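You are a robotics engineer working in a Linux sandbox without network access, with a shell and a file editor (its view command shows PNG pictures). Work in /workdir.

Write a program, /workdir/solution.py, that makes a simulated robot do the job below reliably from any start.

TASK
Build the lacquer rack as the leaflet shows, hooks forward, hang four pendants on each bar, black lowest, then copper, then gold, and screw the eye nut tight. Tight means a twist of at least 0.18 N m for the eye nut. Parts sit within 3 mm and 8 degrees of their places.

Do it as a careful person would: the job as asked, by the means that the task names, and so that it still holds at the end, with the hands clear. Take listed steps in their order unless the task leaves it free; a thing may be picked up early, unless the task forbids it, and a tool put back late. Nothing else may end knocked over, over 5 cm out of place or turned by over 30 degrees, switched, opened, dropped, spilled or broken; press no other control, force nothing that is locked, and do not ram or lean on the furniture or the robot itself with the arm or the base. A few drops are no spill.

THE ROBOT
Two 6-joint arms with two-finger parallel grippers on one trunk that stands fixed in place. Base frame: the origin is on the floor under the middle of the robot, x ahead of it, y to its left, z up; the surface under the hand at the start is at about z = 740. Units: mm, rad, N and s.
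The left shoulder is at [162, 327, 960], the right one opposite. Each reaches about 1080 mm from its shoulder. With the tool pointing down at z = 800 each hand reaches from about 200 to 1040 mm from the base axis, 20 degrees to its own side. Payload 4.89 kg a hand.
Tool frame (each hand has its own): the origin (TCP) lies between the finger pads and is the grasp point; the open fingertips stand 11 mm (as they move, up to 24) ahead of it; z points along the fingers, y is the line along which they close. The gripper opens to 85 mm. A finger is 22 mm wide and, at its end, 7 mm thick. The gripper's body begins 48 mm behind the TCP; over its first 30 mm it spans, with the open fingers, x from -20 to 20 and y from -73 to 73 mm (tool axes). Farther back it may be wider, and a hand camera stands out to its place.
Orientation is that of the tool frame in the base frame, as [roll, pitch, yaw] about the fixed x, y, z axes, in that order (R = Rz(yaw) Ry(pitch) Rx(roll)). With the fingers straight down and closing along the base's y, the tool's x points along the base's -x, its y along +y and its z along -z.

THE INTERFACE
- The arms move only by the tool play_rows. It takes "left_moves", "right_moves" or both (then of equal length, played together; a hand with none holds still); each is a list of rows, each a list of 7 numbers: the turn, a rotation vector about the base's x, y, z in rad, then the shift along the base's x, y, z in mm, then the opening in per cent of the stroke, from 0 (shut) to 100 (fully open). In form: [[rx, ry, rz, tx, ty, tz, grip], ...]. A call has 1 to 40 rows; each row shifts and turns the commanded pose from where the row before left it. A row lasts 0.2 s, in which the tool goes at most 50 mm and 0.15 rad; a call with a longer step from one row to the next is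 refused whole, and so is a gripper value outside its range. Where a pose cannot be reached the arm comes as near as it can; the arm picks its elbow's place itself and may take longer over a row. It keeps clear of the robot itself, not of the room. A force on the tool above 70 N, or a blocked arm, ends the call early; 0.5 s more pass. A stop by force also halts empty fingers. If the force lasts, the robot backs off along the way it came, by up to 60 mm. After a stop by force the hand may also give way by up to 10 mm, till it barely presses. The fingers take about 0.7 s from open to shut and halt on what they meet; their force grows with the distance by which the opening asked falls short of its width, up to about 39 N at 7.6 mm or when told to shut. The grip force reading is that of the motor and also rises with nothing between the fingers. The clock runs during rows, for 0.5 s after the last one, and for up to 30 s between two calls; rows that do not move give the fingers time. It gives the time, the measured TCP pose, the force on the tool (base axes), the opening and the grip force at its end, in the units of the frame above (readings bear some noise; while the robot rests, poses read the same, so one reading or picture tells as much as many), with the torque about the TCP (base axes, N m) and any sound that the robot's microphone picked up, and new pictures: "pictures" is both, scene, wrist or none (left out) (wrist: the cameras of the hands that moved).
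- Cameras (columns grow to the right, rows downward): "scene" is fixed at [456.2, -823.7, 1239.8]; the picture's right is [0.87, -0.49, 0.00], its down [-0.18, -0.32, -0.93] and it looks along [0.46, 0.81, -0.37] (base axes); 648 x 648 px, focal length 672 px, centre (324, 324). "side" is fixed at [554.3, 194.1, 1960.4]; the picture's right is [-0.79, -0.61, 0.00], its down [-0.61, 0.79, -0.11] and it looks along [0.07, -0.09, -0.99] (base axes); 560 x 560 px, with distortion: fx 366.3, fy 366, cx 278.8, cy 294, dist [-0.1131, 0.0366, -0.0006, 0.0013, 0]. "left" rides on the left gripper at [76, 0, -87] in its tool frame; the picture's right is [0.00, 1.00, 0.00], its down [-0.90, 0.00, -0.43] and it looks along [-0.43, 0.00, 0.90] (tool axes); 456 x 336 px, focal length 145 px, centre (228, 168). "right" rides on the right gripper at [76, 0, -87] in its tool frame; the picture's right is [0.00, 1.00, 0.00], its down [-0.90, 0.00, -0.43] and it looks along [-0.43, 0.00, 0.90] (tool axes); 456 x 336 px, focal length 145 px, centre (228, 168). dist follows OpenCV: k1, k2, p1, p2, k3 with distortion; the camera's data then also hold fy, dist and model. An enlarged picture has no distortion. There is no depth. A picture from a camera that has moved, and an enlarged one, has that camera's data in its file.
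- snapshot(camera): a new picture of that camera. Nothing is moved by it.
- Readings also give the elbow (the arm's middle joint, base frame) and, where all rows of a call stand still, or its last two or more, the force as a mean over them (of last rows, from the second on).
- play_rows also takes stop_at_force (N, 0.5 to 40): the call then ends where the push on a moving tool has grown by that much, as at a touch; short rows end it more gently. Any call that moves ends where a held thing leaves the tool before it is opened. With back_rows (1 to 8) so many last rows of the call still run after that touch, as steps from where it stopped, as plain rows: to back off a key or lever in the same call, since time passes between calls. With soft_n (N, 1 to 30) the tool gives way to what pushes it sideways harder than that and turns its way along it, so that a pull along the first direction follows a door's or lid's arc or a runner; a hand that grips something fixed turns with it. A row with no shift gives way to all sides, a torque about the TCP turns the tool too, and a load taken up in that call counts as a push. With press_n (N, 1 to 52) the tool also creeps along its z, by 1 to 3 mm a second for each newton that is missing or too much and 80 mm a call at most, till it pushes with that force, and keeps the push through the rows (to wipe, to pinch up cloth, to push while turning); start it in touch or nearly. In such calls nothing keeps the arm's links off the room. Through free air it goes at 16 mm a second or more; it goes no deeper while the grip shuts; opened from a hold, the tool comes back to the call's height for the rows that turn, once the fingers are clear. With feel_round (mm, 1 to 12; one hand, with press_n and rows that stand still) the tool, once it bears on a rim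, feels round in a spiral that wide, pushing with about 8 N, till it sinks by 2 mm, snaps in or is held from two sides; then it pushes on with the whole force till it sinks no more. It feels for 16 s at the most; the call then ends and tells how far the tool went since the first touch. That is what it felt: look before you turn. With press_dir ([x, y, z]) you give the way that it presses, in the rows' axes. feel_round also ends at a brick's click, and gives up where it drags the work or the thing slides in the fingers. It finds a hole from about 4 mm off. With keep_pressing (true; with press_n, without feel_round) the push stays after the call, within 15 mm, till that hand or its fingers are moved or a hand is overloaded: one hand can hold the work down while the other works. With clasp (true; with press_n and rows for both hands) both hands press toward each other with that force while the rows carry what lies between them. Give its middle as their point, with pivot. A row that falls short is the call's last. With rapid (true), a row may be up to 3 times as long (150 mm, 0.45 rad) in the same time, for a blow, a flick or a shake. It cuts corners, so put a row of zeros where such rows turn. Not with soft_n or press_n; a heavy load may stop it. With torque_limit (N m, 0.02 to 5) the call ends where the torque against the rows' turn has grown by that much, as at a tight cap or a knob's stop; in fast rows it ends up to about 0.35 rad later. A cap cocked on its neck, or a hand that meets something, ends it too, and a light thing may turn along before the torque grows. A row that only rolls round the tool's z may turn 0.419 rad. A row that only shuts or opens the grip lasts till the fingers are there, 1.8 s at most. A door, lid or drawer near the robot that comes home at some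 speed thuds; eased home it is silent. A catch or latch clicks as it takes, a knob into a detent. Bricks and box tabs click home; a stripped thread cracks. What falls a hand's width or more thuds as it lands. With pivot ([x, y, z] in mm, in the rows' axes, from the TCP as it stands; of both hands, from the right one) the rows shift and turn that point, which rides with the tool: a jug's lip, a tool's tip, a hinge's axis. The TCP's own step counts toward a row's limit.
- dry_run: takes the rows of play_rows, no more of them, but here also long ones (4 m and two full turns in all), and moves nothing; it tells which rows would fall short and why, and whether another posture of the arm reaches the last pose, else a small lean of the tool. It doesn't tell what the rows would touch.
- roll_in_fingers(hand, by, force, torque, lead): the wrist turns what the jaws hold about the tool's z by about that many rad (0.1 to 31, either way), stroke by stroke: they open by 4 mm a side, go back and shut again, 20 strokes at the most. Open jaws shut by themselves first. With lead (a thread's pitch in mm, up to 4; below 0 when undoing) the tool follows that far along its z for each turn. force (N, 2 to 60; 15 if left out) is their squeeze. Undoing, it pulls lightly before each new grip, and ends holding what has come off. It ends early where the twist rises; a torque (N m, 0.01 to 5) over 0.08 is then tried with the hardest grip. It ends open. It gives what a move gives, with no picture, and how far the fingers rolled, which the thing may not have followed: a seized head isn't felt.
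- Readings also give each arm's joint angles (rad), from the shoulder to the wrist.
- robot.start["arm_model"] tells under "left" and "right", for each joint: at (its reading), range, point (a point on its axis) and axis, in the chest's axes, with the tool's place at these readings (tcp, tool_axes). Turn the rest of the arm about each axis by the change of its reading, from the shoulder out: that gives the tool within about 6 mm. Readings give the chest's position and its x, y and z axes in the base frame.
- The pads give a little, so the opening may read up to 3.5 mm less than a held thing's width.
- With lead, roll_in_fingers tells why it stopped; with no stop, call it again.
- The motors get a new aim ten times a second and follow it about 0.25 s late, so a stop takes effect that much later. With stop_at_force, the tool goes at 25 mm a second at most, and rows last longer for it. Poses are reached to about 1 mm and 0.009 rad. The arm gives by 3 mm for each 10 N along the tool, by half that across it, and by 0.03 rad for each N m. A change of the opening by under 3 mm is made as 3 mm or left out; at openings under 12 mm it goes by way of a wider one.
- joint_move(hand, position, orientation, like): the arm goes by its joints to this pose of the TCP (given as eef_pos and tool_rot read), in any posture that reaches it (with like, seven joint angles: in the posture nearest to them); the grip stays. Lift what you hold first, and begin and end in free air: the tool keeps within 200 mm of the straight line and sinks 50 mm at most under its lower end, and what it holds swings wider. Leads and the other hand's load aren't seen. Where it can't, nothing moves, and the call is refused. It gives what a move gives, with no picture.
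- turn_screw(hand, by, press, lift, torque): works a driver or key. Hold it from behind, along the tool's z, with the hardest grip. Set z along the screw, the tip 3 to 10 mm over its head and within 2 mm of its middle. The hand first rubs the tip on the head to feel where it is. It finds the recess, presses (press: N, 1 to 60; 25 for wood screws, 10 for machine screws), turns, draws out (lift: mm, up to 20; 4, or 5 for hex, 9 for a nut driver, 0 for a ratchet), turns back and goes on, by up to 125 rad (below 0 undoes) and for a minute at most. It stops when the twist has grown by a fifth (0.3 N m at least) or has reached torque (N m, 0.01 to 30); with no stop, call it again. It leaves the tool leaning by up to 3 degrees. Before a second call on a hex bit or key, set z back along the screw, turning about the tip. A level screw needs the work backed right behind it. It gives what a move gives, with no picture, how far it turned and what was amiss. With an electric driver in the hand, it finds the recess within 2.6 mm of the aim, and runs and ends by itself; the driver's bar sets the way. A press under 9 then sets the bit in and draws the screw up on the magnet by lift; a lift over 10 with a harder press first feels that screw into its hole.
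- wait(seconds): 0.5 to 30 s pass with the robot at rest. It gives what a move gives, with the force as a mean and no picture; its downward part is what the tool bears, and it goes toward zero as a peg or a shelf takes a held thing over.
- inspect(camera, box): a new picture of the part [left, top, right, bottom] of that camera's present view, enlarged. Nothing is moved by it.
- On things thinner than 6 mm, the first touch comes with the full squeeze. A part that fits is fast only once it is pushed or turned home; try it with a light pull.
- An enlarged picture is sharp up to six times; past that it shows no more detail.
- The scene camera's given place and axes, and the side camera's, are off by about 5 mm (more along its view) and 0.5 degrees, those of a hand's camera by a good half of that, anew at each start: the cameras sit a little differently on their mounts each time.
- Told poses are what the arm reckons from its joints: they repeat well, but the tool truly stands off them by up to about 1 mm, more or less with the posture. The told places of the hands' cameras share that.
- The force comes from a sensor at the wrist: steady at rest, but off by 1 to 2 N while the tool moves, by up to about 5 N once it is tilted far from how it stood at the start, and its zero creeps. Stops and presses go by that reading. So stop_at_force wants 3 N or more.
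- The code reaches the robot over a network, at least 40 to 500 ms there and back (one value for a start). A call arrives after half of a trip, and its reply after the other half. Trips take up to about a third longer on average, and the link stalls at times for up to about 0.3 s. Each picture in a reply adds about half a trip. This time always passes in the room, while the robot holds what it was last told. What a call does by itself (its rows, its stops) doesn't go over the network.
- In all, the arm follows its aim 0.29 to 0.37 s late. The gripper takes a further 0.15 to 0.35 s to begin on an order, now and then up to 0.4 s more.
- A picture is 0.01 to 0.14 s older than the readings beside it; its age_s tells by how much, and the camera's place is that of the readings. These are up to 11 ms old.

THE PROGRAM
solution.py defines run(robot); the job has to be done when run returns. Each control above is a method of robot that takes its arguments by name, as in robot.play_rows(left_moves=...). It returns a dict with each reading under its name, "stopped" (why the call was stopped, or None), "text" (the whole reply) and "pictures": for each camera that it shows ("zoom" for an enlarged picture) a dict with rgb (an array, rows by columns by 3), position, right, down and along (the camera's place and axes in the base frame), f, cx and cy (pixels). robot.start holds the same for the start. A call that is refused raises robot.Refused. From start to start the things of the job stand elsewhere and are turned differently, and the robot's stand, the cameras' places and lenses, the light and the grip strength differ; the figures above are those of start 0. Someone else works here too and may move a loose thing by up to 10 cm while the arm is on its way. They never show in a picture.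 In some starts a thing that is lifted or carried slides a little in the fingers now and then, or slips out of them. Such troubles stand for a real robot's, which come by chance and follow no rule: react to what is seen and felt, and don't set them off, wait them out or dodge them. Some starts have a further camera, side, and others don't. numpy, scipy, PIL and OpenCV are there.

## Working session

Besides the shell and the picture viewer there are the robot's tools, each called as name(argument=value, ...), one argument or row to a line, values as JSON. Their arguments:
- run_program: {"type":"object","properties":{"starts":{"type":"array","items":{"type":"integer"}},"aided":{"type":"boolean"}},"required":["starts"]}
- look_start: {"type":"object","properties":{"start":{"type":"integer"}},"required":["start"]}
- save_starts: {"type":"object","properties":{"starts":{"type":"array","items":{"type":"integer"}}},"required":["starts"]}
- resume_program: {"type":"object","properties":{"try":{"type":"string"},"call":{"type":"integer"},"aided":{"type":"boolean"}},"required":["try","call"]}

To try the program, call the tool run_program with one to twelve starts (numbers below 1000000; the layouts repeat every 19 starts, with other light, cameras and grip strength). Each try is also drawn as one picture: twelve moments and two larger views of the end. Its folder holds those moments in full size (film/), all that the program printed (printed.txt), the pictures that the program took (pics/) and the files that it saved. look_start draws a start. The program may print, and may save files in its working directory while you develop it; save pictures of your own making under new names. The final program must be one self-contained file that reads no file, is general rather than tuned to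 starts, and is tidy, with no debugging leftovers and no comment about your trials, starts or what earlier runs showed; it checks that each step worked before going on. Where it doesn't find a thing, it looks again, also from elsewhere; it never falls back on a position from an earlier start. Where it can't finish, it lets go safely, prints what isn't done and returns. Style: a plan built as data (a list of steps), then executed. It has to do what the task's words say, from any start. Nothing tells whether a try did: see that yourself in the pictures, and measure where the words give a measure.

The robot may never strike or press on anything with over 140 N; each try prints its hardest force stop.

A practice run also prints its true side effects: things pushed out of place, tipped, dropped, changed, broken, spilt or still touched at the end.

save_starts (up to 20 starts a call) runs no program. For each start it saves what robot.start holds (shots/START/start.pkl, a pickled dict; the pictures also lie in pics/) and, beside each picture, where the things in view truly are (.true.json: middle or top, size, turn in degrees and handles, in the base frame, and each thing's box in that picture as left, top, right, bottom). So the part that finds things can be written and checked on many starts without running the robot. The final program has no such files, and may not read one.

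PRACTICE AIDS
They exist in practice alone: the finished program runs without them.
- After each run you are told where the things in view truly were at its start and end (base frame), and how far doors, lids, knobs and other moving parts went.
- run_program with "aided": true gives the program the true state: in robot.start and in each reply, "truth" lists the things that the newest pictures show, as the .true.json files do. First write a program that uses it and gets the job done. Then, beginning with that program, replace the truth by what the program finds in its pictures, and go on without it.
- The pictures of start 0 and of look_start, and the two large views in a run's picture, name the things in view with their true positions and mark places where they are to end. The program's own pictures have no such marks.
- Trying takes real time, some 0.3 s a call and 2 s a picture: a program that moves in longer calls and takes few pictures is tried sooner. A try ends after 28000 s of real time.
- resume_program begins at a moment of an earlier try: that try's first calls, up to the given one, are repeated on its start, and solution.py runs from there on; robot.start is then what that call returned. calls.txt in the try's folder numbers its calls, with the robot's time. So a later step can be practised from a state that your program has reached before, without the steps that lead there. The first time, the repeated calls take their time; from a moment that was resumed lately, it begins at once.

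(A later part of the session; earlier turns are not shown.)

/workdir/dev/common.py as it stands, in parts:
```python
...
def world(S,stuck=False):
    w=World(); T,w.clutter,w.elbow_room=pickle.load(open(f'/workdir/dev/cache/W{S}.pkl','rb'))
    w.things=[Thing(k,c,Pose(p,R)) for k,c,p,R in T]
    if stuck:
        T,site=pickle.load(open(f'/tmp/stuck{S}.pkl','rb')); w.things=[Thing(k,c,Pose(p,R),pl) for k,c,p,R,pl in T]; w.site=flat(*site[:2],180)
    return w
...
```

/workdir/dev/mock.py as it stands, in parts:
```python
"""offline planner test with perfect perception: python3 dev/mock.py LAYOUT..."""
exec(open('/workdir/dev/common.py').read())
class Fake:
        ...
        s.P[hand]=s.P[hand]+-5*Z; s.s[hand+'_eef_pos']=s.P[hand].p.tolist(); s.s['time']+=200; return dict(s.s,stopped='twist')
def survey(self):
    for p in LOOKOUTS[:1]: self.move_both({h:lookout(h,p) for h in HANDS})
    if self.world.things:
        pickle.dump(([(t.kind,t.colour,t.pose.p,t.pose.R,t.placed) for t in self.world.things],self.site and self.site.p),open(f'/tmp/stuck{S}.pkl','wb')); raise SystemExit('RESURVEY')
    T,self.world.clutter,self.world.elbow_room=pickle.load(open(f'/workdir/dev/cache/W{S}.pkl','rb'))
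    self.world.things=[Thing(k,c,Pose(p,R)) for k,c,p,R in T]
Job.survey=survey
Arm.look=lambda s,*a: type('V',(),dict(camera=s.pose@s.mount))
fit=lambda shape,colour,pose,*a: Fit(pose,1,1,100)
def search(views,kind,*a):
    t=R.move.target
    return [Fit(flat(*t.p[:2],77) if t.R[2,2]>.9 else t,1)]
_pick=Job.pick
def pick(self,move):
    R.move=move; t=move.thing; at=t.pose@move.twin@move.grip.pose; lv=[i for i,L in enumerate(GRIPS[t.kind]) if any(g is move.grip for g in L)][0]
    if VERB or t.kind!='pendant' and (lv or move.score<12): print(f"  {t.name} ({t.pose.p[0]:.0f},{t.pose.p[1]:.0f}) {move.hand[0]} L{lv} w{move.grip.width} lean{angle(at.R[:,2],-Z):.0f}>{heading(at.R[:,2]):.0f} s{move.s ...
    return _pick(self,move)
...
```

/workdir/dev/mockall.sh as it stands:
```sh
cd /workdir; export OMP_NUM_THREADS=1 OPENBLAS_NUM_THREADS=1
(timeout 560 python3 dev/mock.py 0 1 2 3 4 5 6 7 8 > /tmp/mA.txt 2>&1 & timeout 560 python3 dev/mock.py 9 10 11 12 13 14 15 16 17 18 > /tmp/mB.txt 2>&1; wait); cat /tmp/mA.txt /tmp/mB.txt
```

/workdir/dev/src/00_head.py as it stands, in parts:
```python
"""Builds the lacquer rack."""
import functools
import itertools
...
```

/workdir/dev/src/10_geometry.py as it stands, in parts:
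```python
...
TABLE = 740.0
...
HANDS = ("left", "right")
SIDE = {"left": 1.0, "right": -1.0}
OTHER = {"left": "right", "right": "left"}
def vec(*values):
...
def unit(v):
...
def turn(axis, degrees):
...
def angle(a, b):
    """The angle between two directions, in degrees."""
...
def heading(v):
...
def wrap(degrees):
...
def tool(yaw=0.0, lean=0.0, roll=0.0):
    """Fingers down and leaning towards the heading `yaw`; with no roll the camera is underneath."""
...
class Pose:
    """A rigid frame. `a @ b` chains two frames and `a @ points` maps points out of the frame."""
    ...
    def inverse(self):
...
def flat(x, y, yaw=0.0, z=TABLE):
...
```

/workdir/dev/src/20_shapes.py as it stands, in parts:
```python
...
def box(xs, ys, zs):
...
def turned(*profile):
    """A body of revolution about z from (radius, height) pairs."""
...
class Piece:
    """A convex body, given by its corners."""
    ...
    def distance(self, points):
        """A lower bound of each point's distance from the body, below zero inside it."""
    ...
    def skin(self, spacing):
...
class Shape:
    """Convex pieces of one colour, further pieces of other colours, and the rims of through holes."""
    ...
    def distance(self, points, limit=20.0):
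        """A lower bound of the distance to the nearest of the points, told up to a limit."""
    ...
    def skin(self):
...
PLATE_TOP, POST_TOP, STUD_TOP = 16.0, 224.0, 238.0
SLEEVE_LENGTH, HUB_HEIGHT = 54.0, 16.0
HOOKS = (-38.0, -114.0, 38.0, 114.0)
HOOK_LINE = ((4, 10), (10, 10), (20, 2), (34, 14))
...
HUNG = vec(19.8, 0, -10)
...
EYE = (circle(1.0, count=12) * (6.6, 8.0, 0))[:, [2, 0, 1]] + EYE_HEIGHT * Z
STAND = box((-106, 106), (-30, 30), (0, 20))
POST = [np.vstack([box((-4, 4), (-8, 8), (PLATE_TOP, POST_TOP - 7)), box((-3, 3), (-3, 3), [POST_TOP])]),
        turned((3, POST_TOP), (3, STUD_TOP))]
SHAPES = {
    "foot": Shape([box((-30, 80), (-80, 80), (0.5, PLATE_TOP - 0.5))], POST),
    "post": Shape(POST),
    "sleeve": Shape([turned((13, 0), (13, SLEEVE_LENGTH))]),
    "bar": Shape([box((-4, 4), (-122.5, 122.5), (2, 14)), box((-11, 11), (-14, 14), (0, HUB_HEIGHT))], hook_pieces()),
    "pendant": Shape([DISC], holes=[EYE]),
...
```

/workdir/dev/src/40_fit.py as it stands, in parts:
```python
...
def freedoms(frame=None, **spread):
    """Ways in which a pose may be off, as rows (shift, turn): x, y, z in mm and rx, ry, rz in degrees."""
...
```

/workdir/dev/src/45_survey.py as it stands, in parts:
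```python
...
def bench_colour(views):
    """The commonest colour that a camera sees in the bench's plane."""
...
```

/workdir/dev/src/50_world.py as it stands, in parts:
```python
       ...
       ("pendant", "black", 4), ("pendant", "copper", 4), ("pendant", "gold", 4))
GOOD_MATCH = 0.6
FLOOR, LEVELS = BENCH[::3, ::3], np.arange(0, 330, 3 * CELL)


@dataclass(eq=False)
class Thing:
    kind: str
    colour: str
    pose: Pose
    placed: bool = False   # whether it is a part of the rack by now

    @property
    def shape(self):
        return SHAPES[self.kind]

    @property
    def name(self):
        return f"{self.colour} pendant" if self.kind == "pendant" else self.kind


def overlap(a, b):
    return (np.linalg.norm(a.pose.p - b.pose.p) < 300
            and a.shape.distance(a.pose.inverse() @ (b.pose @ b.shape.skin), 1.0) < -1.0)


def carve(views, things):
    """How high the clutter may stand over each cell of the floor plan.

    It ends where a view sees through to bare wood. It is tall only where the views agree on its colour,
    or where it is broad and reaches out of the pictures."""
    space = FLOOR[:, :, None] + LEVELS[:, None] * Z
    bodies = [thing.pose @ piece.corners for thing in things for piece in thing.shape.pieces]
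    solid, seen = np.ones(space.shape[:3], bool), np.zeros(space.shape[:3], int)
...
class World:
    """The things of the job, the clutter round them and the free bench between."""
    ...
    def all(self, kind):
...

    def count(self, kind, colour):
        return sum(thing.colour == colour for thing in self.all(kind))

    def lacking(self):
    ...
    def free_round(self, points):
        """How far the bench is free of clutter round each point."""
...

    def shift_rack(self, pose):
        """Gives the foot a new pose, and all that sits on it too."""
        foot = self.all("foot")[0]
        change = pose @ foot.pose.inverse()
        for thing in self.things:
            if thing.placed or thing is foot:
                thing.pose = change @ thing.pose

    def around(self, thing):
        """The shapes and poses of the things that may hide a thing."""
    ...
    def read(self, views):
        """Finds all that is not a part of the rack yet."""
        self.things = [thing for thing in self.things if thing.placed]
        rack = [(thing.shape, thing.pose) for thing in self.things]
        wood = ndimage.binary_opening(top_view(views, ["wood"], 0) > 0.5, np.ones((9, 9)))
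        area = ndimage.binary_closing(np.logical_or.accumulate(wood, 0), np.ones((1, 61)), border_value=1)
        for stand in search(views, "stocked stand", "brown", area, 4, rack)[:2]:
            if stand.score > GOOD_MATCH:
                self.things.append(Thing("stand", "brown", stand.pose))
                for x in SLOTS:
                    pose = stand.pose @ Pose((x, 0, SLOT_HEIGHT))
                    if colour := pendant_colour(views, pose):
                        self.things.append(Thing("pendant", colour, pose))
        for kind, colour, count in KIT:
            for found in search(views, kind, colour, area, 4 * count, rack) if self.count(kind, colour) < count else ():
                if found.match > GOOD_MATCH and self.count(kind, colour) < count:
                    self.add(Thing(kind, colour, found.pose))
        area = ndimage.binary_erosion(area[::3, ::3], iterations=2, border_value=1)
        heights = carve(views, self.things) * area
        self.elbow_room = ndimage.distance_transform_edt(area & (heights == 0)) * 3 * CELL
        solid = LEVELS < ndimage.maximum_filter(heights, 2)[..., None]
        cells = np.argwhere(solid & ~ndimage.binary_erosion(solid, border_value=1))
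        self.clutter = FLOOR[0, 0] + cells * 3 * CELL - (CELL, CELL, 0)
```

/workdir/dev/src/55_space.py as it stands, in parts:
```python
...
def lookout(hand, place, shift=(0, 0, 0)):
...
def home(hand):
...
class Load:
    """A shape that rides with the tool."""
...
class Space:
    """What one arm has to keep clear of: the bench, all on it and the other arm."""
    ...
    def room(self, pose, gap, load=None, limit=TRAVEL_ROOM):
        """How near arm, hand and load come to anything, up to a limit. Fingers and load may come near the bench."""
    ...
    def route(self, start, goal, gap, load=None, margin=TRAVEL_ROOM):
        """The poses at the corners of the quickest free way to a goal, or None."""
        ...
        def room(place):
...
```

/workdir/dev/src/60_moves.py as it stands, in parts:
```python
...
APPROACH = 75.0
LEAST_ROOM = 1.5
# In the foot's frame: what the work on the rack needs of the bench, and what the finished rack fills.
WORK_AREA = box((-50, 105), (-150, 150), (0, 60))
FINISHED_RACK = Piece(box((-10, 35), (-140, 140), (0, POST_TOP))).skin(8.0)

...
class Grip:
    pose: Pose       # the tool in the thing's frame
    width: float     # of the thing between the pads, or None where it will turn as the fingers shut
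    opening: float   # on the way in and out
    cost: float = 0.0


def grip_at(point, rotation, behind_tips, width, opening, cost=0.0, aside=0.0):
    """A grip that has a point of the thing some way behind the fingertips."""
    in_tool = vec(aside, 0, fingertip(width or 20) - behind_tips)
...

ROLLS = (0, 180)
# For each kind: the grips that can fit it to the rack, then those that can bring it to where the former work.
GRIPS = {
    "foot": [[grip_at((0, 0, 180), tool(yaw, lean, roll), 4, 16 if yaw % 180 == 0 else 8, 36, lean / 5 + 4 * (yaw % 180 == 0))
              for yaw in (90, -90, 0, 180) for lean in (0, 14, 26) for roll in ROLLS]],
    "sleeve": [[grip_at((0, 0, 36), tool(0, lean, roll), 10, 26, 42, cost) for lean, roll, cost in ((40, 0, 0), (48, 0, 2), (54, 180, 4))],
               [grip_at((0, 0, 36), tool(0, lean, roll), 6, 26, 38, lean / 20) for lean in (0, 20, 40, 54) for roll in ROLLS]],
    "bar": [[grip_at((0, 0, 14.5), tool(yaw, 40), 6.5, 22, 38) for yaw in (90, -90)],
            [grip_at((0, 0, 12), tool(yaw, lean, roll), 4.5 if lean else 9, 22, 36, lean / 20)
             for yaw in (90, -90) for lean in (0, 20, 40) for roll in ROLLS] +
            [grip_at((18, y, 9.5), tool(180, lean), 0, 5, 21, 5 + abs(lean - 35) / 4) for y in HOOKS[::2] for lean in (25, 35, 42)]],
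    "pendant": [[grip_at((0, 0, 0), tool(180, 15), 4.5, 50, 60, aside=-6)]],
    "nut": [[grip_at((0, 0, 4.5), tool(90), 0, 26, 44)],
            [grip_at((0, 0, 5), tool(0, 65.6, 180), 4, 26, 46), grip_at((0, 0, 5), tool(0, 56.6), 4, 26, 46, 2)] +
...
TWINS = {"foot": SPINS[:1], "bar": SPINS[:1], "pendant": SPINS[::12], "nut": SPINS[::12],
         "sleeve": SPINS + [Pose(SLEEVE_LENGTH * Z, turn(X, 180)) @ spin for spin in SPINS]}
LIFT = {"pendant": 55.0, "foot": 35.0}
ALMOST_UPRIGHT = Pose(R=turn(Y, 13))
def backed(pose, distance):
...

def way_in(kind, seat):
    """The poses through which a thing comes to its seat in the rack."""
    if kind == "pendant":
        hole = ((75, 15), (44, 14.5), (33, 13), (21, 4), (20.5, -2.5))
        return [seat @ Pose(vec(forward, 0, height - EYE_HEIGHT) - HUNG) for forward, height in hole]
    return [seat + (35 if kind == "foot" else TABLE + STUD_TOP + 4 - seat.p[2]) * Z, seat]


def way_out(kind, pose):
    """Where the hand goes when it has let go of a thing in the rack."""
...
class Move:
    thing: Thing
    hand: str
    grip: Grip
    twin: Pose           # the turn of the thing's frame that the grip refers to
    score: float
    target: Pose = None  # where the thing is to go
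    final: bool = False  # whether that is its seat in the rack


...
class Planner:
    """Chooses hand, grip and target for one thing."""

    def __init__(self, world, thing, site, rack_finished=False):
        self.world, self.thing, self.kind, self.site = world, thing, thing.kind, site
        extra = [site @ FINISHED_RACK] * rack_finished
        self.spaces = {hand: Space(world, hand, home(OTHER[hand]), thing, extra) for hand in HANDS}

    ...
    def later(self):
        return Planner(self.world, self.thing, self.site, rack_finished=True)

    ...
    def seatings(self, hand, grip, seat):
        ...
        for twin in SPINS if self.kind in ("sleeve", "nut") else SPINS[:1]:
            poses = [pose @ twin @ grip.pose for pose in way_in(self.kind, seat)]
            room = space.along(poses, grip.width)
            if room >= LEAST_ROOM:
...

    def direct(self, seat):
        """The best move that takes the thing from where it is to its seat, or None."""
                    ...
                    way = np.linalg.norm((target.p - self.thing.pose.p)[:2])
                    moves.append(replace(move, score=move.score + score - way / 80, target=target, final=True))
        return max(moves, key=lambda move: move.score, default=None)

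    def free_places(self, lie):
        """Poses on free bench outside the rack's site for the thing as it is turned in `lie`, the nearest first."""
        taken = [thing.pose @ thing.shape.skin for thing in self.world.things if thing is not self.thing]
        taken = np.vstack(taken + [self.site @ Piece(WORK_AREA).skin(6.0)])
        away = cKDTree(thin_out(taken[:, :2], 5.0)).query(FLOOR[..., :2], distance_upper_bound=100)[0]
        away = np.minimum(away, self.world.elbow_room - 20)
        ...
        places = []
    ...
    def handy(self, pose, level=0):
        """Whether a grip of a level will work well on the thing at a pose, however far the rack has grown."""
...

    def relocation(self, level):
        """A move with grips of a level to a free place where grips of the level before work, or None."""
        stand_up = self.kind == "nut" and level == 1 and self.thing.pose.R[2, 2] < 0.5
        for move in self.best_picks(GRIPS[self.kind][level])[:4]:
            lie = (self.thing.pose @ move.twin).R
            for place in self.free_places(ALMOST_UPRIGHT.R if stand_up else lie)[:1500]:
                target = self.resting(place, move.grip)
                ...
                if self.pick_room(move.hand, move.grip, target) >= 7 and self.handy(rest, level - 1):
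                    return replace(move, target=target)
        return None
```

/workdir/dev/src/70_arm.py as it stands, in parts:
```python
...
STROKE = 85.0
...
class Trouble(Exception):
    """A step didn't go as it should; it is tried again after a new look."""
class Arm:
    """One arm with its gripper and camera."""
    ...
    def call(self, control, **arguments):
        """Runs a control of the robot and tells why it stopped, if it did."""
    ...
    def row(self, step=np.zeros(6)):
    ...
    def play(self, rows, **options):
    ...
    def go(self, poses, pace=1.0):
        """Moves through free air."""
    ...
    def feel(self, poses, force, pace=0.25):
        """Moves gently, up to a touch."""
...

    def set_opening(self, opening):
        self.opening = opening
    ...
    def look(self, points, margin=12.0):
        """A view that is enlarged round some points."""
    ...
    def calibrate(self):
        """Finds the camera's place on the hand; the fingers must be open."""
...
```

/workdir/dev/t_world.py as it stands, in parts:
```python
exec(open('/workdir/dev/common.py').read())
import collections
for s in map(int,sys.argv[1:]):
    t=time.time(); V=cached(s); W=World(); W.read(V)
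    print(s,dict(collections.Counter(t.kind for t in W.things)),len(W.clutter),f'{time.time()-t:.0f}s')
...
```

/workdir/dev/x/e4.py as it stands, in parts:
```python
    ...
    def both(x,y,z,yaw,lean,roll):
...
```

```bash
cd /workdir; cp -r dev/src dev/src_ctx4; python3 - <<'EOF'
import re
def sub(path, a, b, n=1):
    s=open(path).read(); assert s.count(a)>=1,(path,a); open(path,'w').write(s.replace(a,b) if n==0 else s.replace(a,b,n))
sub('dev/src/20_shapes.py','HOOKS = (-38.0, -114.0, 38.0, 114.0)','HOOKS = (-37.5, 37.5, -112.5, 112.5)   # in an order that keeps a bar balanced')
sub('dev/src/20_shapes.py','''STAND = box(''','''PLATE = box((-30, 80), (-80, 80), (0.5, PLATE_TOP - 0.5))
STAND = box(''')
sub('dev/src/20_shapes.py','Shape([box((-30, 80), (-80, 80), (0.5, PLATE_TOP - 0.5))], POST)','Shape([PLATE], POST)')

w='dev/src/50_world.py'
sub(w,'''FLOOR, LEVELS = BENCH[::3, ::3], np.arange(0, 330, 3 * CELL)
''','''FLOOR, LEVELS = BENCH[::3, ::3], np.arange(0, 330, 3 * CELL)
# What the work needs of the bench round the foot and round a stand, each in its own frame.
WORK_AREA = box((-50, 105), (-150, 150), (0, 60))
STAND_AREA = box((-125, 125), (-55, 55), (0, 20))
''')
sub(w,'''    placed: bool = False   # whether it is a part of the rack by now
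''','''    seat: Pose = None   # its place in the foot's frame, once it is a part of the rack
''')
sub(w,'''    def count(self, kind, colour):''','''    @property
    def foot(self):
        return self.all("foot")[0]

    @property
    def rack(self):
        return [thing for thing in self.things if thing.seat]

    @property
    def loose(self):
        return [thing for thing in self.things if not thing.seat and thing.kind not in ("foot", "stand")]

    def count(self, kind, colour):''')
sub(w,'''    def shift_rack(self, pose):
        """Gives the foot a new pose, and all that sits on it too."""
        foot = self.all("foot")[0]
        change = pose @ foot.pose.inverse()
        for thing in self.things:
            if thing.placed or thing is foot:
                thing.pose = change @ thing.pose
''','''    @property
    def site(self):
        """Where the rack is built: before the stands, where both hands reach its top. The foot keeps its heading."""
        if self.foot.seat:
            return self.foot.pose
        x, y, _ = np.mean([stand.pose.p for stand in self.all("stand")], 0)
        middle = vec(max(x - SITE_A, SITE_B), np.clip(y, -130, 130), TABLE)
        sites = [Pose(middle + (dx, dy, 0), self.foot.pose.R) for dx in (0, 20, 40) for dy in (0, -30, 30)]
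        return max(sites, key=lambda site: min(self.free_round(site @ WORK_AREA).min(), 15))

    @property
    def work_space(self):
        """The room that the rack needs at its site, and the foot on its way there."""
        return Shape([self.site @ WORK_AREA, np.vstack([pose @ (PLATE * (1, 1, 3)) for pose in (self.foot.pose, self.site)])])

    def shift_rack(self, pose):
        """Gives the foot a new pose, and all that sits on it too."""
        change = pose @ self.foot.pose.inverse()
        for thing in {self.foot, *self.rack}:
            thing.pose = change @ thing.pose
''')
sub(w,'''        self.things = [thing for thing in self.things if thing.placed]
''','''        self.things = self.rack
''')
sub(w,'GOOD_MATCH = 0.6\n','GOOD_MATCH = 0.6\nSITE_A, SITE_B = 230, 470\n')

m='dev/src/60_moves.py'
sub(m,'''# In the foot's frame: what the work on the rack needs of the bench, and what the finished rack fills.
WORK_AREA = box((-50, 105), (-150, 150), (0, 60))
FINISHED_RACK''','FINISHED_RACK')
sub(m,'''    cost: float = 0.0


def grip_at''','''    cost: float = 0.0
    sink: float = 0.0   # how much lower the fingertips feel for what the thing lies on


def grip_at''')
sub(m,'''ROLLS = (0, 180)
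''','''def rim_grip(spin, lean, roll, cost):
    """A grip across a pendant that lies flat, with the lowest corners of the pads; `lean` is from its face."""
    corner = 0 if lean == 90 else -11 * math.cos(math.radians(roll))
    grip = grip_at(turn(X, spin) @ (0.7, 0, 1), turn(X, spin) @ tool(180, lean, roll), 0, 50, 60, cost, corner)
    return replace(grip, sink=3.5)


ROLLS = (0, 180)
''')
sub(m,'''    "foot": [[grip_at((0, 0, 180), tool(yaw, lean, roll), 4, 16 if yaw % 180 == 0 else 8, 36, lean / 5 + 4 * (yaw % 180 == 0))
              for yaw in (90, -90, 0, 180) for lean in (0, 14, 26) for roll in ROLLS]],
    "sleeve": [[grip_at((0, 0, 36), tool(0, lean, roll), 10, 26, 42, cost) for lean, roll, cost in ((40, 0, 0), (48, 0, 2), (54, 180, 4))],
               [grip_at((0, 0, 36), tool(0, lean, roll), 6, 26, 38, lean / 20) for lean in (0, 20, 40, 54) for roll in ROLLS]],
''','''    "foot": [[grip_at((0, 0, 70), tool(yaw, lean), 10, width, 36, width - 8 + (lean - 40) / 4)
              for yaw, width in ((90, 8), (-90, 8), (0, 16), (180, 16)) for lean in (40, 48)]],
    "sleeve": [[grip_at((0, 0, 36), tool(0, lean, roll), depth, 26, 42, cost)
                for lean, roll, depth, cost in ((40, 0, 10, 0), (48, 0, 10, 2), (54, 180, 10, 4), (48, 0, 3, 5), (56, 0, 4, 5))],
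               [grip_at((0, 0, 36), tool(0, lean, roll), 6 - (lean == 70), 26, 38, abs(wrap(4 * lean)) / 80)
                for lean in (0, 20, 40, 54, 70, 90) for roll in ROLLS]],
''')
sub(m,'for y in HOOKS[::2] for','for y in HOOKS[:2] for')
sub(m,'''    "pendant": [[grip_at((0, 0, 0), tool(180, 15), 4.5, 50, 60, aside=-6)]],
''','''    "pendant": [[grip_at((0, 0, 0), tool(180, lean), 4.5, 50, 60, cost, aside=-6) for lean, cost in ((15, 0), (24, 3), (8, 4))] +
                [rim_grip(spin, lean, 0, 6 + abs(spin) / 10 + (60 - lean) / 10) for spin in (0, -20, 20) for lean in (60, 50)],
                [rim_grip(spin, lean, roll, (90 - lean) / 10) for spin in range(0, 360, 20)
                 for lean, roll in ((90, 0), (70, 0), (70, 180), (52, 0))]],
''')
sub(m,'"foot": 35.0}','"foot": 12.0}')
sub(m,'''    return [seat + (35 if kind == "foot" else TABLE + STUD_TOP + 4 - seat.p[2]) * Z, seat]
''','''    return [seat + (LIFT["foot"] if kind == "foot" else TABLE + STUD_TOP + 4 - seat.p[2]) * Z, seat]
''')
sub(m,'''def way_in(kind, seat):''','''def levelled(kind, R):
    """The nearest turn in which a thing rests on the bench."""
    up = max((R @ twin.R @ rest.pose.R[2] for rest in RESTS[kind] for twin in TWINS[kind]), key=lambda up: up[2])
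    return turn(np.cross(up, Z) + 1e-9, angle(up, Z)) @ R


def way_in(kind, seat):''')
sub(m,'''    def __init__(self, world, thing, site, rack_finished=False):
        self.world, self.thing, self.kind, self.site = world, thing, thing.kind, site
        extra = [site @ FINISHED_RACK] * rack_finished
''','''    def __init__(self, world, thing, rack_finished=False):
        self.world, self.thing, self.kind, self.site = world, thing, thing.kind, world.site
        extra = [self.site @ FINISHED_RACK] * rack_finished
''')
sub(m,'Planner(self.world, self.thing, self.site, rack_finished=True)','Planner(self.world, self.thing, rack_finished=True)')
sub(m,'''            poses = [pose @ twin @ grip.pose for pose in way_in(self.kind, seat)]
''','''            sliding = [self.thing.pose + LIFT["foot"] * Z] if self.kind == "foot" else []
            poses = [pose @ twin @ grip.pose for pose in sliding + way_in(self.kind, seat)]
''')
sub(m,'''    def free_places(self, lie):
        """Poses on free bench outside the rack's site for the thing as it is turned in `lie`, the nearest first."""
        taken = [thing.pose @ thing.shape.skin for thing in self.world.things if thing is not self.thing]
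        taken = np.vstack(taken + [self.site @ Piece(WORK_AREA).skin(6.0)])
''','''    def free_places(self, lie, avoid):
        """Poses on free bench that the work doesn't need, for the thing as it is turned in `lie`, the nearest first."""
        taken = [thing.pose @ thing.shape.skin for thing in self.world.things if thing is not self.thing]
        taken += [stand.pose @ Piece(STAND_AREA).skin(8.0) for stand in self.world.all("stand")]
        taken += [piece.skin(8.0) for piece in self.world.work_space.pieces]
        taken = np.vstack(taken + [thing.pose.p + Piece(turned((100, 0), (100, 9))).skin(8.0) for thing in avoid])
''')
sub(m,'''    def relocation(self, level):
        """A move with grips of a level to a free place where grips of the level before work, or None."""''','''    def relocation(self, level, avoid=()):
        """A move with grips of a level to a free place, far from some things, where the level before works; or None."""''')
sub(m,'''            lie = (self.thing.pose @ move.twin).R
            for place in self.free_places(ALMOST_UPRIGHT.R if stand_up else lie)[:1500]:''','''            lie = ALMOST_UPRIGHT.R if stand_up else levelled(self.kind, (self.thing.pose @ move.twin).R)
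            for place in self.free_places(lie, avoid)[:1500]:''')
EOF
cat > dev/src/80_job.py <<'EOF'


# ---------------------------------------------------------------- the job

TIGHT = 0.28
TRIES = 7
# How far a thing may be from its seat and still count as seated, in the form of `freedoms`.
PLAY = {"sleeve": dict(x=1.5, y=1.5, z=1.5), "bar": dict(x=0.7, y=0.7, z=1.5, rx=1, rz=1),
        "pendant": dict(x=1.5, y=1.5, z=2.5, rx=2, ry=3, rz=4), "nut": dict(x=0.7, y=0.7, z=1.5)}


class Job:
    """Carries out the steps of the plan."""

    def __init__(self, robot):
        readings = dict(robot.start)
        self.arms = {hand: Arm(robot, hand, readings) for hand in HANDS}
        self.world, self.surveys = World(), 0
        self.carrying = None   # the move whose thing is in a hand
        self.fitting = None    # the thing and seat of a fitting that has begun and isn't checked yet

    # ------------------------------------------------ getting about

    def space(self, hand, without=None):
        return Space(self.world, hand, self.arms[OTHER[hand]].pose, without)

    def travel(self, arm, goal, opening=None, first=(), move=None):
        """Takes a free way to a pose after some fixed first poses, with the thing of a move in the hand or empty."""
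        gap = arm.gap if opening is None else opening
        load = move and Load(move.thing.shape, move.held)
        way = self.space(arm.hand, move and move.thing).route((arm.pose, *first)[-1], goal, gap, load)
        if way is None:
            raise Trouble(f"there is no free way for the {arm.hand} hand")
        if opening is not None:
            arm.opening = opening
        arm.go([*first, *way])

    def park(self, hand):
        if np.linalg.norm(self.arms[hand].pose.p - home(hand).p) > 15:
            self.travel(self.arms[hand], home(hand))

    def move_both(self, poses):
        rows = {hand: self.arms[hand].rows([poses[hand]]) for hand in HANDS}
        length = max(map(len, rows.values()))
        moves = {f"{hand}_moves": rows[hand] + [self.arms[hand].row()] * (length - len(rows[hand])) for hand in HANDS}
        if stopped := self.arms["left"].call("play_rows", **moves):
            raise Trouble(f"the hands didn't get to their lookouts: {stopped}")

    # ------------------------------------------------ looking

    def survey(self):
        """Views of the whole bench by both hands, from other places each time."""
        shift = LOOKOUT_SHIFTS[self.surveys % len(LOOKOUT_SHIFTS)]
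        self.surveys += 1
        views = {hand: [] for hand in HANDS}
        for arm in self.arms.values():
            arm.opening = STROKE
        for place in LOOKOUTS:
            self.move_both({hand: lookout(hand, place, shift) for hand in HANDS})
            for hand, arm in self.arms.items():
                if arm.calibration < 0.75:
                    arm.calibrate()
                views[hand].append(arm.view((85, 0, 370, 210)))
        for place in LOOKOUTS[4], LOOKOUTS[0]:
            self.move_both({hand: lookout(hand, place) for hand in HANDS})
        for hand, arm in self.arms.items():
            arm.bench = bench_colour(views[hand])
            for view in views[hand]:
                view.camera, view.bench = view.hand_pose @ arm.mount, arm.bench
        return views["left"] + views["right"]

    def refit(self, thing, views, free, least=0.5):
        """Measures a thing anew and tells whether it was seen."""
        found = fit(thing.shape, thing.colour, thing.pose, views, free, self.world.around(thing))
        if found.match >= least:
            thing.pose = found.pose
        return found.match >= least

    def see_resting(self, arm, thing, spread=3.0):
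        """Measures a thing that rests on the bench or in its slot."""
        size = np.linalg.norm(thing.shape.corners[:, :2], axis=1).max()
        free = freedoms(x=spread, y=spread, rz=min(np.degrees(spread / size), 2 * spread))
        if thing.kind == "pendant" and abs(thing.pose.R[2, 0]) < 0.3:
            free = freedoms(thing.pose.R, x=1.5, y=2, z=0.5, rx=3, ry=2)
        elif thing.kind == "sleeve" and abs(thing.pose.R[2, 2]) > 0.5:
            free = free[:2]
        return self.refit(thing, [arm.look(thing.pose @ thing.shape.corners, 10 + 2 * spread)], free)

    def see_held(self, move):
        """Measures where a thing sits between the fingers now."""
        arm, thing = self.arms[move.hand], move.thing
        if arm.gap < move.grip.width - 4:
            raise Trouble(f"the {thing.name} has left the fingers")
        thing.pose = arm.pose @ move.held
        free = freedoms(arm.pose.R, x=1.5, z=1.5, ry=2.5)
        if thing.kind in ("nut", "pendant"):
            free = np.vstack([free, freedoms(thing.pose.R, **{"rz" if thing.kind == "nut" else "rx": 3})])
        self.refit(thing, [arm.look(thing.pose @ thing.shape.corners)], free, 0.35)
        move.held = arm.pose.inverse() @ thing.pose

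    def see_post(self, arm, thing):
        """How far the post's top stands from where it is believed to be."""
        foot = self.world.foot
        view = arm.look(foot.pose @ box((-8, 8), (-8, 8), (POST_TOP - 25, STUD_TOP)))
        others = [(other.shape, other.pose) for other in {thing, *self.world.rack} - {foot}]
        across = unit(np.cross(Z, foot.pose.p - view.camera.p))
        free = np.array([np.r_[1.5 * across, 0, 0, 0], np.r_[0.7 * Z, 0, 0, 0]])
        found = fit(SHAPES["post"], "steel", foot.pose, [view], free, others)
        return (found.pose.p - foot.pose.p) * (1, 1, 0) * (found.match > 0.25)

    def see_seated(self, thing, seat, views):
        """Enters a thing in the rack if the views show it at a seat, and tells whether they do."""
        pose = self.world.foot.pose @ seat
        thing.pose = Pose(pose.p, thing.pose.R) if thing.kind == "nut" else pose
        thing.seat = seat if self.refit(thing, views, freedoms(pose.R, **PLAY[thing.kind]), 0.35) else None
        return bool(thing.seat)

    def measure_rack(self, spread=2.0):
        """Measures the foot and its post from both sides."""
        foot, whole, close = self.world.foot, [], []
        for hand in sorted(HANDS, key=lambda hand: np.linalg.norm(self.arms[hand].pose.p - foot.pose.p)):
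            arm, top = self.arms[hand], foot.pose @ box((-8, 8), (-8, 8), (POST_TOP - 30, STUD_TOP))
            self.park(OTHER[hand])
            self.travel(arm, backed(Pose(top.mean(0) + 45 * Z, tool(-45 * SIDE[hand], 30)), 70), 60)
            whole.append(arm.look(foot.pose @ foot.shape.corners, 10 + 2 * spread))
            close.append(arm.look(top, 10 + 2 * spread))
        stack = [(thing.shape, thing.pose) for thing in self.world.rack if thing is not foot]
        found = fit(foot.shape, foot.colour, foot.pose, whole, freedoms(x=spread, y=spread, rz=spread / 2), stack)
        post = fit(SHAPES["post"], "steel", found.pose, close, freedoms(x=1, y=1), stack)
        if found.match < 0.5:
            raise Trouble("the foot isn't where it should be")
        self.world.shift_rack(post.pose if post.match > 0.25 else found.pose)

    def view_rack(self):
        """A view of the whole rack by each hand, from the side."""
        foot, views = self.world.foot.pose, []
        for hand in HANDS:
            arm, space = self.arms[hand], Space(self.world, hand, home(OTHER[hand]))
            yaws = sorted(range(-30, 100, 10), key=lambda yaw: abs(yaw - 45) / 100 - abs(turn(Z, -SIDE[hand] * yaw)[:, 0] @ foot.R[:, 0]))
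            poses = [Pose(foot.p + turn(Z, -SIDE[hand] * yaw) @ (-120, 0, 270), tool(-SIDE[hand] * yaw, 45)) for yaw in yaws]
            if pose := next((pose for pose in poses if space.room(pose, STROKE) >= TRAVEL_ROOM), None):
                self.park(OTHER[hand])
                self.travel(arm, pose, STROKE)
                views.append(arm.look(foot @ box((0, 20), (-140, 140), (PLATE_TOP, STUD_TOP))))
        return views

    # ------------------------------------------------ picking up and putting down

    def pick(self, move):
        arm, thing, grip = self.arms[move.hand], move.thing, move.grip
        self.park(OTHER[move.hand])
        thing.pose = thing.pose @ move.twin
        self.travel(arm, backed(thing.pose @ grip.pose, APPROACH), grip.opening)
        if not self.see_resting(arm, thing):
            raise Trouble(f"the {thing.name} isn't where it was")
        at = thing.pose @ grip.pose
        arm.feel([backed(at, APPROACH - 25), at] + [at + -grip.sink * Z] * bool(grip.sink), 10)
        arrived = np.linalg.norm(arm.pose.p - at.p) < 2.5 + grip.sink
        if arrived:
            arm.set_opening(0)
        if not arrived or (abs(arm.gap - grip.width) > 3.5 if grip.width else arm.gap < 4):
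            arm.set_opening(grip.opening)
            arm.go([backed(at, APPROACH)], 0.5)
            raise Trouble(f"the fingers missed the {thing.name}" if arrived else f"something is in the way at the {thing.name}")
        move.held = grip.pose.inverse() + (at.p - arm.pose.p) @ at.R * (1, 0, 1)
        move.origin, self.carrying = thing.pose, move

    def carry(self, move, pose):
        arm = self.arms[move.hand]
        lift = max(0.0, move.origin.p[2] + LIFT.get(move.thing.kind, 20) - (arm.pose @ move.held).p[2])
        self.travel(arm, pose @ move.held.inverse(), first=[arm.pose + lift * Z] * bool(lift), move=move)

    def let_go(self, move):
        arm = self.arms[move.hand]
        move.thing.pose = arm.pose @ move.held
        arm.set_opening(move.grip.opening)
        self.carrying = None

    def set_down(self, move, pose):
        """Carries a thing to a pose on the bench and leaves it there."""
        arm, at = self.arms[move.hand], pose @ move.held.inverse()
        self.carry(move, pose + LIFT.get(move.thing.kind, 20) * Z)
        arm.feel([at + -1.0 * Z], 10)
        if arm.pose.p[2] > at.p[2] + 5:
            raise Trouble(f"something is under the {move.thing.name}")
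        arm.go([arm.pose + 0.7 * Z])
        self.let_go(move)
        arm.go([backed(arm.pose, APPROACH)])
        move.thing.pose = pose

    def relocate(self, move):
        arm, thing = self.arms[move.hand], move.thing
        self.pick(move)
        self.set_down(move, move.target)
        if thing.kind == "nut":
            near = np.linalg.norm((BENCH - move.target.p)[..., :2], axis=-1) < 55
            view = arm.look(move.target.p[None], 60)
            found = [one for one in search([view], "nut", "gold", near, 2, self.world.around(thing)) if one.match > 0.55]
            thing.pose = found[0].pose if found else thing.pose
        else:
            thing.pose = thing.pose + (TABLE - (thing.pose @ thing.shape.corners)[:, 2].min()) * Z
            found = self.see_resting(arm, thing, 4)
        if not found:
            raise Trouble(f"the {thing.name} didn't stay where it was put")

    def bring_nearer(self, things):
        """Moves one of some things to a free place from which it is easier to take, or else what blocks it."""
        beside = [other for other in self.world.loose if other.kind != "pendant" and other not in things
                  and min(other.shape.distance(other.pose.inverse() @ thing.pose.p[None], 100) for thing in things) < 100]
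        for group, avoid in ((things, ()), (beside, things)):
            for level, thing in itertools.product((1, 2), group):
                if level < len(GRIPS[thing.kind]) and (move := Planner(self.world, thing).relocation(level, avoid)):
                    return self.relocate(move)
        raise Trouble(f"no grip on the {things[0].name} is free")

    # ------------------------------------------------ fitting things to the rack

    def aim(self, move, aside):
        """Brings a thing near the stud and measures both. Gives the tool's poses over the stud and at the seat."""
        over, seat = way_in(move.thing.kind, move.target)
        self.carry(move, over + aside)
        self.see_held(move)
        shift = self.see_post(self.arms[move.hand], move.thing)
        return (over + shift) @ move.held.inverse(), (seat + shift) @ move.held.inverse()

    def thread(self, move):
        """Slides a sleeve or a bar down the post."""
        arm, thing = self.arms[move.hand], move.thing
        over, seat = self.aim(move, move.target.R @ (-24, 0, 6) if thing.kind == "bar" else 3 * Z)
        arm.go([over + 2 * Z], 0.4)
        here = over
        for _ in range(3):
            arm.feel([here, Pose((*here.p[:2], seat.p[2] - 3), here.R)], 15)
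            if arm.pose.p[2] < seat.p[2] + 2.5:
                break
            if arm.pose.p[2] > over.p[2] - 28:
                arm.press(10, feel_round=4, press_dir=[0, 0, -1])
            here = arm.pose + -Z
        else:
            arm.go([Pose((*arm.pose.p[:2], over.p[2] + 20), arm.pose.R)], 0.2)
            raise Trouble(f"the {thing.name} doesn't slide down the post")
        self.let_go(move)
        arm.go([way_out(thing.kind, arm.pose)])

    def hang(self, move):
        """Hangs a pendant on its hook."""
        arm, foot = self.arms[move.hand], self.world.foot.pose
        bar = min((bar for bar in self.world.rack if bar.kind == "bar"), key=lambda bar: abs(bar.pose.p[2] - move.target.p[2]))
        bar.pose = foot @ bar.seat
        hook = bar.pose.inverse() @ move.target
        self.carry(move, way_in("pendant", move.target)[0])
        self.see_held(move)
        view = arm.look(bar.pose @ hook @ box((-25, 15), (-90, 90), (10, 26)))
        if not self.refit(bar, [view], freedoms(bar.pose.R, rx=1.5, rz=0.5, y=0.5)):
            raise Trouble("the bar isn't where it was")
        seat = Pose((bar.pose @ hook).p, move.target.R)
        path = [pose @ move.held.inverse() for pose in way_in("pendant", seat)]
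        arm.feel(path[1:], 8, 0.12)
        if np.linalg.norm(arm.pose.p - path[-1].p) > 5:
            arm.go([pose for pose in path[:0:-1] if pose.p[2] > arm.pose.p[2]] + path[:1], 0.2)
            raise Trouble(f"the {move.thing.name} doesn't go over its hook")
        self.let_go(move)
        arm.go([way_out("pendant", arm.pose)], 0.6)

    def screw(self, move):
        """Sets the nut on the stud and turns it tight."""
        arm = self.arms[move.hand]
        over, seat = self.aim(move, 4 * Z - 16 * (move.target @ move.held.inverse()).R[:, 0])
        arm.go([over + -2 * Z], 0.3)
        arm.press(8, feel_round=4)
        if arm.pose.p[2] > over.p[2] - 7:
            arm.go([over + 10 * Z], 0.3)
            raise Trouble("the nut doesn't find the stud")
        for _ in range(8):
            if stopped := arm.call("roll_in_fingers", hand=move.hand, by=31, lead=1, torque=TIGHT, force=20):
                break
        arm.opening = arm.gap
        height = arm.pose.p[2] - seat.p[2]
        self.let_go(move)
        arm.go([backed(arm.pose, APPROACH)])
        if not stopped or "twist" not in stopped or abs(height) > 3:
            raise Trouble(f"the nut isn't tight on the top bar: {stopped}")

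    # ------------------------------------------------ steps

    def withdraw(self):
        """Puts back what a hand still holds, and takes both hands to where they wait."""
        if move := self.carrying:
            arm = self.arms[move.hand]
            if arm.gap > 3 and move.thing.kind != "foot":
                self.carrying = None
                with contextlib.suppress(Trouble):
                    self.set_down(move, move.origin)
            self.let_go(move)
        for hand in HANDS:
            self.park(hand)
        return True

    def take_stock(self):
        """Empties the hands and finds out where everything is."""
        if self.surveys:
            self.withdraw()
        views = self.survey()
        if self.world.rack:
            self.measure_rack()
            self.check_rack(strict=False)
            self.withdraw()
        self.world.read(views)
        if self.world.lacking():
            self.world.read(views + self.survey())
        if not self.world.all("foot") or not self.world.all("stand"):
            raise Trouble("the foot or the stands aren't in sight")
        return True

    def clear_site(self):
        space = self.world.work_space
        in_the_way = [thing for thing in self.world.loose if space.distance(thing.pose @ thing.shape.skin) < 8]
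        if len(self.world.rack) > 1 or not in_the_way:
            return True
        self.bring_nearer(in_the_way)
        return False

    def fetch_foot(self):
        """Slides the foot to the site. It is heavy, so it is held low on its post and hardly leaves the bench."""
        foot, site = self.world.foot, self.world.site
        if np.linalg.norm(foot.pose.p - site.p) < 35:
            if not foot.seat:
                self.measure_rack(8)
            foot.seat = Pose()
            return True
        move = Planner(self.world, foot).direct(site)
        if move is None:
            raise Trouble("no grip on the foot is free")
        self.pick(move)
        arm, lift = self.arms[move.hand], LIFT["foot"] * Z
        there = arm.pose + (site.p - foot.pose.p)
        arm.go([arm.pose + lift, there + lift, there], 0.17)
        self.let_go(move)
        arm.go([backed(arm.pose, APPROACH)])
        foot.pose = Pose(site.p, foot.pose.R)
        return False

    def lay_out(self):
        """Brings the parts nearer that an arm couldn't reach past the growing rack."""
        far = [thing for thing in self.world.loose if thing.kind in ("bar", "nut")
               and not Planner(self.world, thing).handy(thing.pose)]
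        if len(self.world.rack) > 1 or not far:
            return True
        self.bring_nearer(sorted(far, key=lambda thing: thing.pose.p[0]))
        return False

    def fit_part(self, kind, colour, seat):
        if any(thing.seat is seat for thing in self.world.things):
            return True
        loose = [thing for thing in self.world.loose if (thing.kind, thing.colour) == (kind, colour)]
        if not loose:
            raise Trouble(f"no loose {kind} is in sight")
        moves = [move for thing in loose if (move := Planner(self.world, thing).direct(self.world.foot.pose @ seat))]
        if not moves:
            self.bring_nearer(sorted(loose, key=lambda thing: thing.pose.p[0]))
            return False
        move = max(moves, key=lambda move: move.score)
        self.pick(move)
        self.fitting = move.thing, seat
        {"sleeve": self.thread, "bar": self.thread, "pendant": self.hang, "nut": self.screw}[kind](move)
        if kind == "nut":
            move.thing.seat = seat
        elif not self.see_seated(move.thing, seat, [self.arms[move.hand].look(move.target @ move.thing.shape.corners, 18)]):
            raise Trouble(f"the {move.thing.name} isn't seen in its place")
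        self.fitting = None
        return True

    def check_rack(self, strict=True):
        """Checks that all pendants still hang, and whether a fitting that was cut short has come about."""
        views = self.view_rack()
        doubtful = [(thing, thing.seat) for thing in self.world.rack if thing.kind == "pendant"]
        doubtful += [self.fitting] if self.fitting and self.fitting[0].kind != "nut" else []
        self.fitting = None
        gone = [thing.name for thing, seat in doubtful if not self.see_seated(thing, seat, views)]
        if gone and strict:
            raise Trouble(f"not seen on the rack: {', '.join(gone)}")
        return True


@dataclass(eq=False)
class Step:
    what: str
    action: object     # a method of Job; it tells whether the step is done, or has only come nearer
    arguments: tuple = ()


def make_plan():
    plan = [Step("find the parts", Job.take_stock), Step("clear the foot's way", Job.clear_site),
            Step("slide the foot within reach", Job.fetch_foot), Step("clear the bench round the foot", Job.clear_site),
            Step("lay the far parts within reach", Job.lay_out)]
    height = PLATE_TOP
    for tier, colour in enumerate(("black", "copper", "gold"), 1):
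        plan.append(Step(f"sleeve {tier}", Job.fit_part, ("sleeve", "white", Pose(height * Z))))
        height += SLEEVE_LENGTH
        plan.append(Step(f"bar {tier}", Job.fit_part, ("bar", "green", Pose(height * Z))))
        plan += [Step(f"{colour} pendant {number}", Job.fit_part, ("pendant", colour, Pose(HUNG + (0, y, height))))
                 for number, y in enumerate(HOOKS, 1)]
        height += HUB_HEIGHT
    return plan + [Step("eye nut", Job.fit_part, ("nut", "gold", Pose(height * Z))),
                   Step("check the rack", Job.check_rack), Step("hands clear", Job.withdraw)]


def carry_out(job, plan):
    """Works through the plan, from its top again after any trouble, and gives the steps that stay undone."""
    tries, position = collections.Counter(), 0
    while position < len(plan):
        step = plan[position]
        if tries[step] >= TRIES:
            with contextlib.suppress(Trouble):
                job.withdraw()
            break
        try:
            if step.action(job, *step.arguments):
                position += 1
                continue
        except Trouble as trouble:
            print(f"{step.what}: {trouble}")
            position = 0
        tries[step] += 1
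    return plan[position:]


def run(robot):
    undone = carry_out(Job(robot), make_plan())
    print("Not done: " + ", ".join(step.what for step in undone) if undone else "The rack is built.")
EOF
python3 - <<'EOF'
def sub(path, a, b):
    s=open(path).read(); assert s.count(a)>=1,(path,a); open(path,'w').write(s.replace(a,b,1))
sub('/workdir/dev/src/00_head.py','import functools','import collections\nimport contextlib\nimport functools')
sub('/workdir/dev/src/60_moves.py','''    final: bool = False  # whether that is its seat in the rack
''','''    origin: Pose = None  # where it was gripped
    held: Pose = None    # the thing in the tool's frame, once it is gripped
''')
sub('/workdir/dev/src/60_moves.py',', target=target, final=True)',', target=target)')
sub('/workdir/dev/src/70_arm.py','''    def set_opening(''','''    def press(self, force, **options):
        """Creeps on till the tool pushes with a force."""
        return self.play([self.row()] * 5, press_n=force, **options)

    def set_opening(''')
m='/workdir/dev/mock.py'
s=open(m).read()
a=s.index('def survey(self)'); b=s.index('Arm.look=')
s=s[:a]+'''def survey(self):
    for p in LOOKOUTS[:1]: self.move_both({h:lookout(h,p) for h in HANDS})
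    if self.world.things:
        pickle.dump([(t.kind,t.colour,t.pose.p,t.pose.R,t.seat and t.seat.p) for t in self.world.things],open(f'/tmp/stuck{S}.pkl','wb')); raise SystemExit('RESURVEY')
    self.surveys+=1
    return []
def read(self,views):
    T,self.clutter,self.elbow_room=pickle.load(open(f'/workdir/dev/cache/W{S}.pkl','rb'))
    self.things=[Thing(k,c,Pose(p,R)) for k,c,p,R in T]
    print(f' foot yaw {heading(self.foot.pose.R[:,0]):.0f} site {self.site.p[:2].round()}',end='')
Job.survey=survey; World.read=read
import os
if os.environ.get('SITE'): SITE_A,SITE_B=eval(os.environ['SITE'])
'''+s[b:]
s=s.replace("('' if move.final else","('' if lv==0 else")
open(m,'w').write(s)
sub('/workdir/dev/common.py',"T,site=pickle.load(open(f'/tmp/stuck{S}.pkl','rb')); w.things=[Thing(k,c,Pose(p,R),pl) for k,c,p,R,pl in T]; w.site=flat(*site[:2],180)","T=pickle.load(open(f'/tmp/stuck{S}.pkl','rb')); w.things=[Thing(k,c,Pose(p,R),None if pl is None else Pose(pl)) for k,c,p,R,pl in T]")
EOF
bash dev/mockall.sh
```

```text
0: foot yaw 175 site [614. -20.]  bar (644,45) l L1 w22 lean0>0 s12 -> (650,240);  sleeve (645,-109) r L1 w26 lean0>0 s12 -> (650,-240);  sleeve (750,42) l L1 w26 lean0>0 s12 -> (680,180);  bar (650,240) l L1 w22 lean40>-151 s8 -> (680,270);  bar (974,-11) l L1 w5 lean35>-0 s6 -> (800,-30);  bar (1035,-19) r L1 w5 lean35>0 s6 -> (620,-330);lay the far parts within reach: no grip on the nut is free
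RESURVEY
   [65 calls, sim 180 s, cpu 4 s]
1: foot yaw -176 site [ 565. -120.]  bar (645,-157) r L1 w22 lean0>0 s12 -> (590,-450);  bar (914,-150) r L1 w22 lean20>91 s7 -> (890,-120);  bar (985,-120) r L1 w5 lean35>0 s7 -> (650,-540);  sleeve (1002,-386) r L1 w26 lean20>15 s11 -> (950,-240);lay the far parts within reach: no grip on the nut is free
RESURVEY
   [46 calls, sim 135 s, cpu 3 s]
2: foot yaw -151 site [ 490. -120.]  bar (533,66) l L1 w22 lean0>0 s12 -> (470,120);  sleeve (527,-199) r L1 w26 lean0>0 s12 -> (500,-360);  bar (885,-121) r L1 w5 lean35>-0 s7 -> (650,-90);  nut (776,-394) r L2 wNone lean0>26 s8 -> (740,-240);  nut (740,-240) l L1 w26 lean43>-60 s11 -> (740,-210);black pendant 3: there is no free way for the right hand
RESURVEY
   [97 calls, sim 316 s, cpu 10 s]
3: foot yaw -16 site [ 565. -120.]  bar (582,-22) r L1 w22 lean0>0 s12 -> (500,60);  bar (912,-150) r L1 w22 lean20>86 s11 -> (890,-120);  bar (987,-119) r L1 w5 lean35>0 s7 -> (740,-120);  nut (958,-395) r L2 wNone lean25>-72 s9 -> (620,-390);  nut (620,-390) r L1 w26 lean43>-27 s12 -> (590,-390);  bar (890,-120) r L0 w22 lean40>86 s10;The rack is built.
   [204 calls, sim 944 s, cpu 18 s]
4: foot yaw 175 site [564.  30.]  bar (595,-0) r L1 w22 lean0>0 s12 -> (560,-300);  bar (979,43) l L1 w5 lean35>2 s7 -> (770,30);  nut (951,-222) r L2 wNone lean25>-45 s11 -> (830,-60);  nut (830,-60) l L1 w26 lean43>-75 s11 -> (800,-60);  sleeve (838,-233) r L1 w26 lean0>0 s12 -> (710,-60);  bar (560,-300) r L0 w22 lean40>73 s10;  bar (880,45) l L0 w22 lean40>-86 s8;The rack is built.
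   [210 calls, sim 896 s, cpu 21 s]
5: foot yaw -180 site [515.  30.]  bar (571,81) l L1 w22 lean0>0 s12 -> (560,360);  bar (936,30) l L1 w5 lean35>-0 s6 -> (560,-300);  nut (815,-254) r L2 wNone lean0>3 s11 -> (770,-60);  nut (770,-60) l L1 w26 lean43>-102 s11 -> (770,-30);  bar (560,-300) r L0 w22 lean40>90 s11;  bar (872,30) l L0 w22 lean40>-90 s10;  bar (560,360) l L0 w22 lean40>6 s8;The rack is built.
   [204 calls, sim 890 s, cpu 21 s]
6: foot yaw -24 site [565.  80.]  bar (633,94) l L1 w22 lean0>0 s12 -> (500,210);  bar (985,80) l L1 w5 lean35>-0 s7 -> (800,60);  nut (952,-134) r L2 wNone lean25>-28 s9 -> (620,-180);  nut (620,-180) r L1 w26 lean43>-13 s12 -> (590,-180);black pendant 3: no grip on the black pendant is free
RESURVEY
   [78 calls, sim 267 s, cpu 9 s]
7: foot yaw -179 site [470. -70.]  bar (479,-137) r L1 w22 lean0>0 s12 -> (440,-390);  bar (835,-70) l L1 w5 lean35>-0 s6 -> (650,-90);  nut (792,-260) r L2 wNone lean0>-31 s10 -> (680,-150);  nut (680,-150) r L1 w26 lean43>-123 s10 -> (350,-300);  bar (772,-70) r L0 w22 lean40>-90 s10;  bar (440,-390) r L0 w22 lean40>91 s10;gold pendant 4: no grip on the gold pendant is free
RESURVEY
   [183 calls, sim 623 s, cpu 19 s]
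8: foot yaw -163 site [470. -19.]  bar (428,1) l L1 w22 lean0>0 s12 -> (350,-210);  bar (713,301) l L1 w22 lean20>-163 s11 -> (800,360);  bar (794,-4) l L1 w5 lean35>-3 s6 -> (710,-30);  nut (800,-200) r L2 wNone lean0>-10 s9 -> (770,-120);  nut (770,-120) r L1 w26 lean43>-82 s12 -> (770,-90);black pendant 3: there is no free way for the right hand
RESURVEY
   [97 calls, sim 303 s, cpu 10 s]
9: foot yaw 71 site [535. -70.]  bar (518,-60) r L1 w22 lean0>0 s12 -> (500,-270);  bar (936,-70) r L1 w5 lean35>0 s7 -> (590,-480);  nut (912,-254) r L2 wNone lean25>38 s8 -> (800,-150);  nut (800,-150) r L1 w26 lean43>23 s12 -> (770,-180);  bar (872,-70) r L0 w22 lean40>90 s12;  sleeve (952,-326) r L1 w26 lean20>0 s11 -> (950,-360);  sleeve (950,-360) r L0 w26 lean40>-60 s11;  bar (590,-480) r L0 w22 lean40>90 s11;The rack is built.
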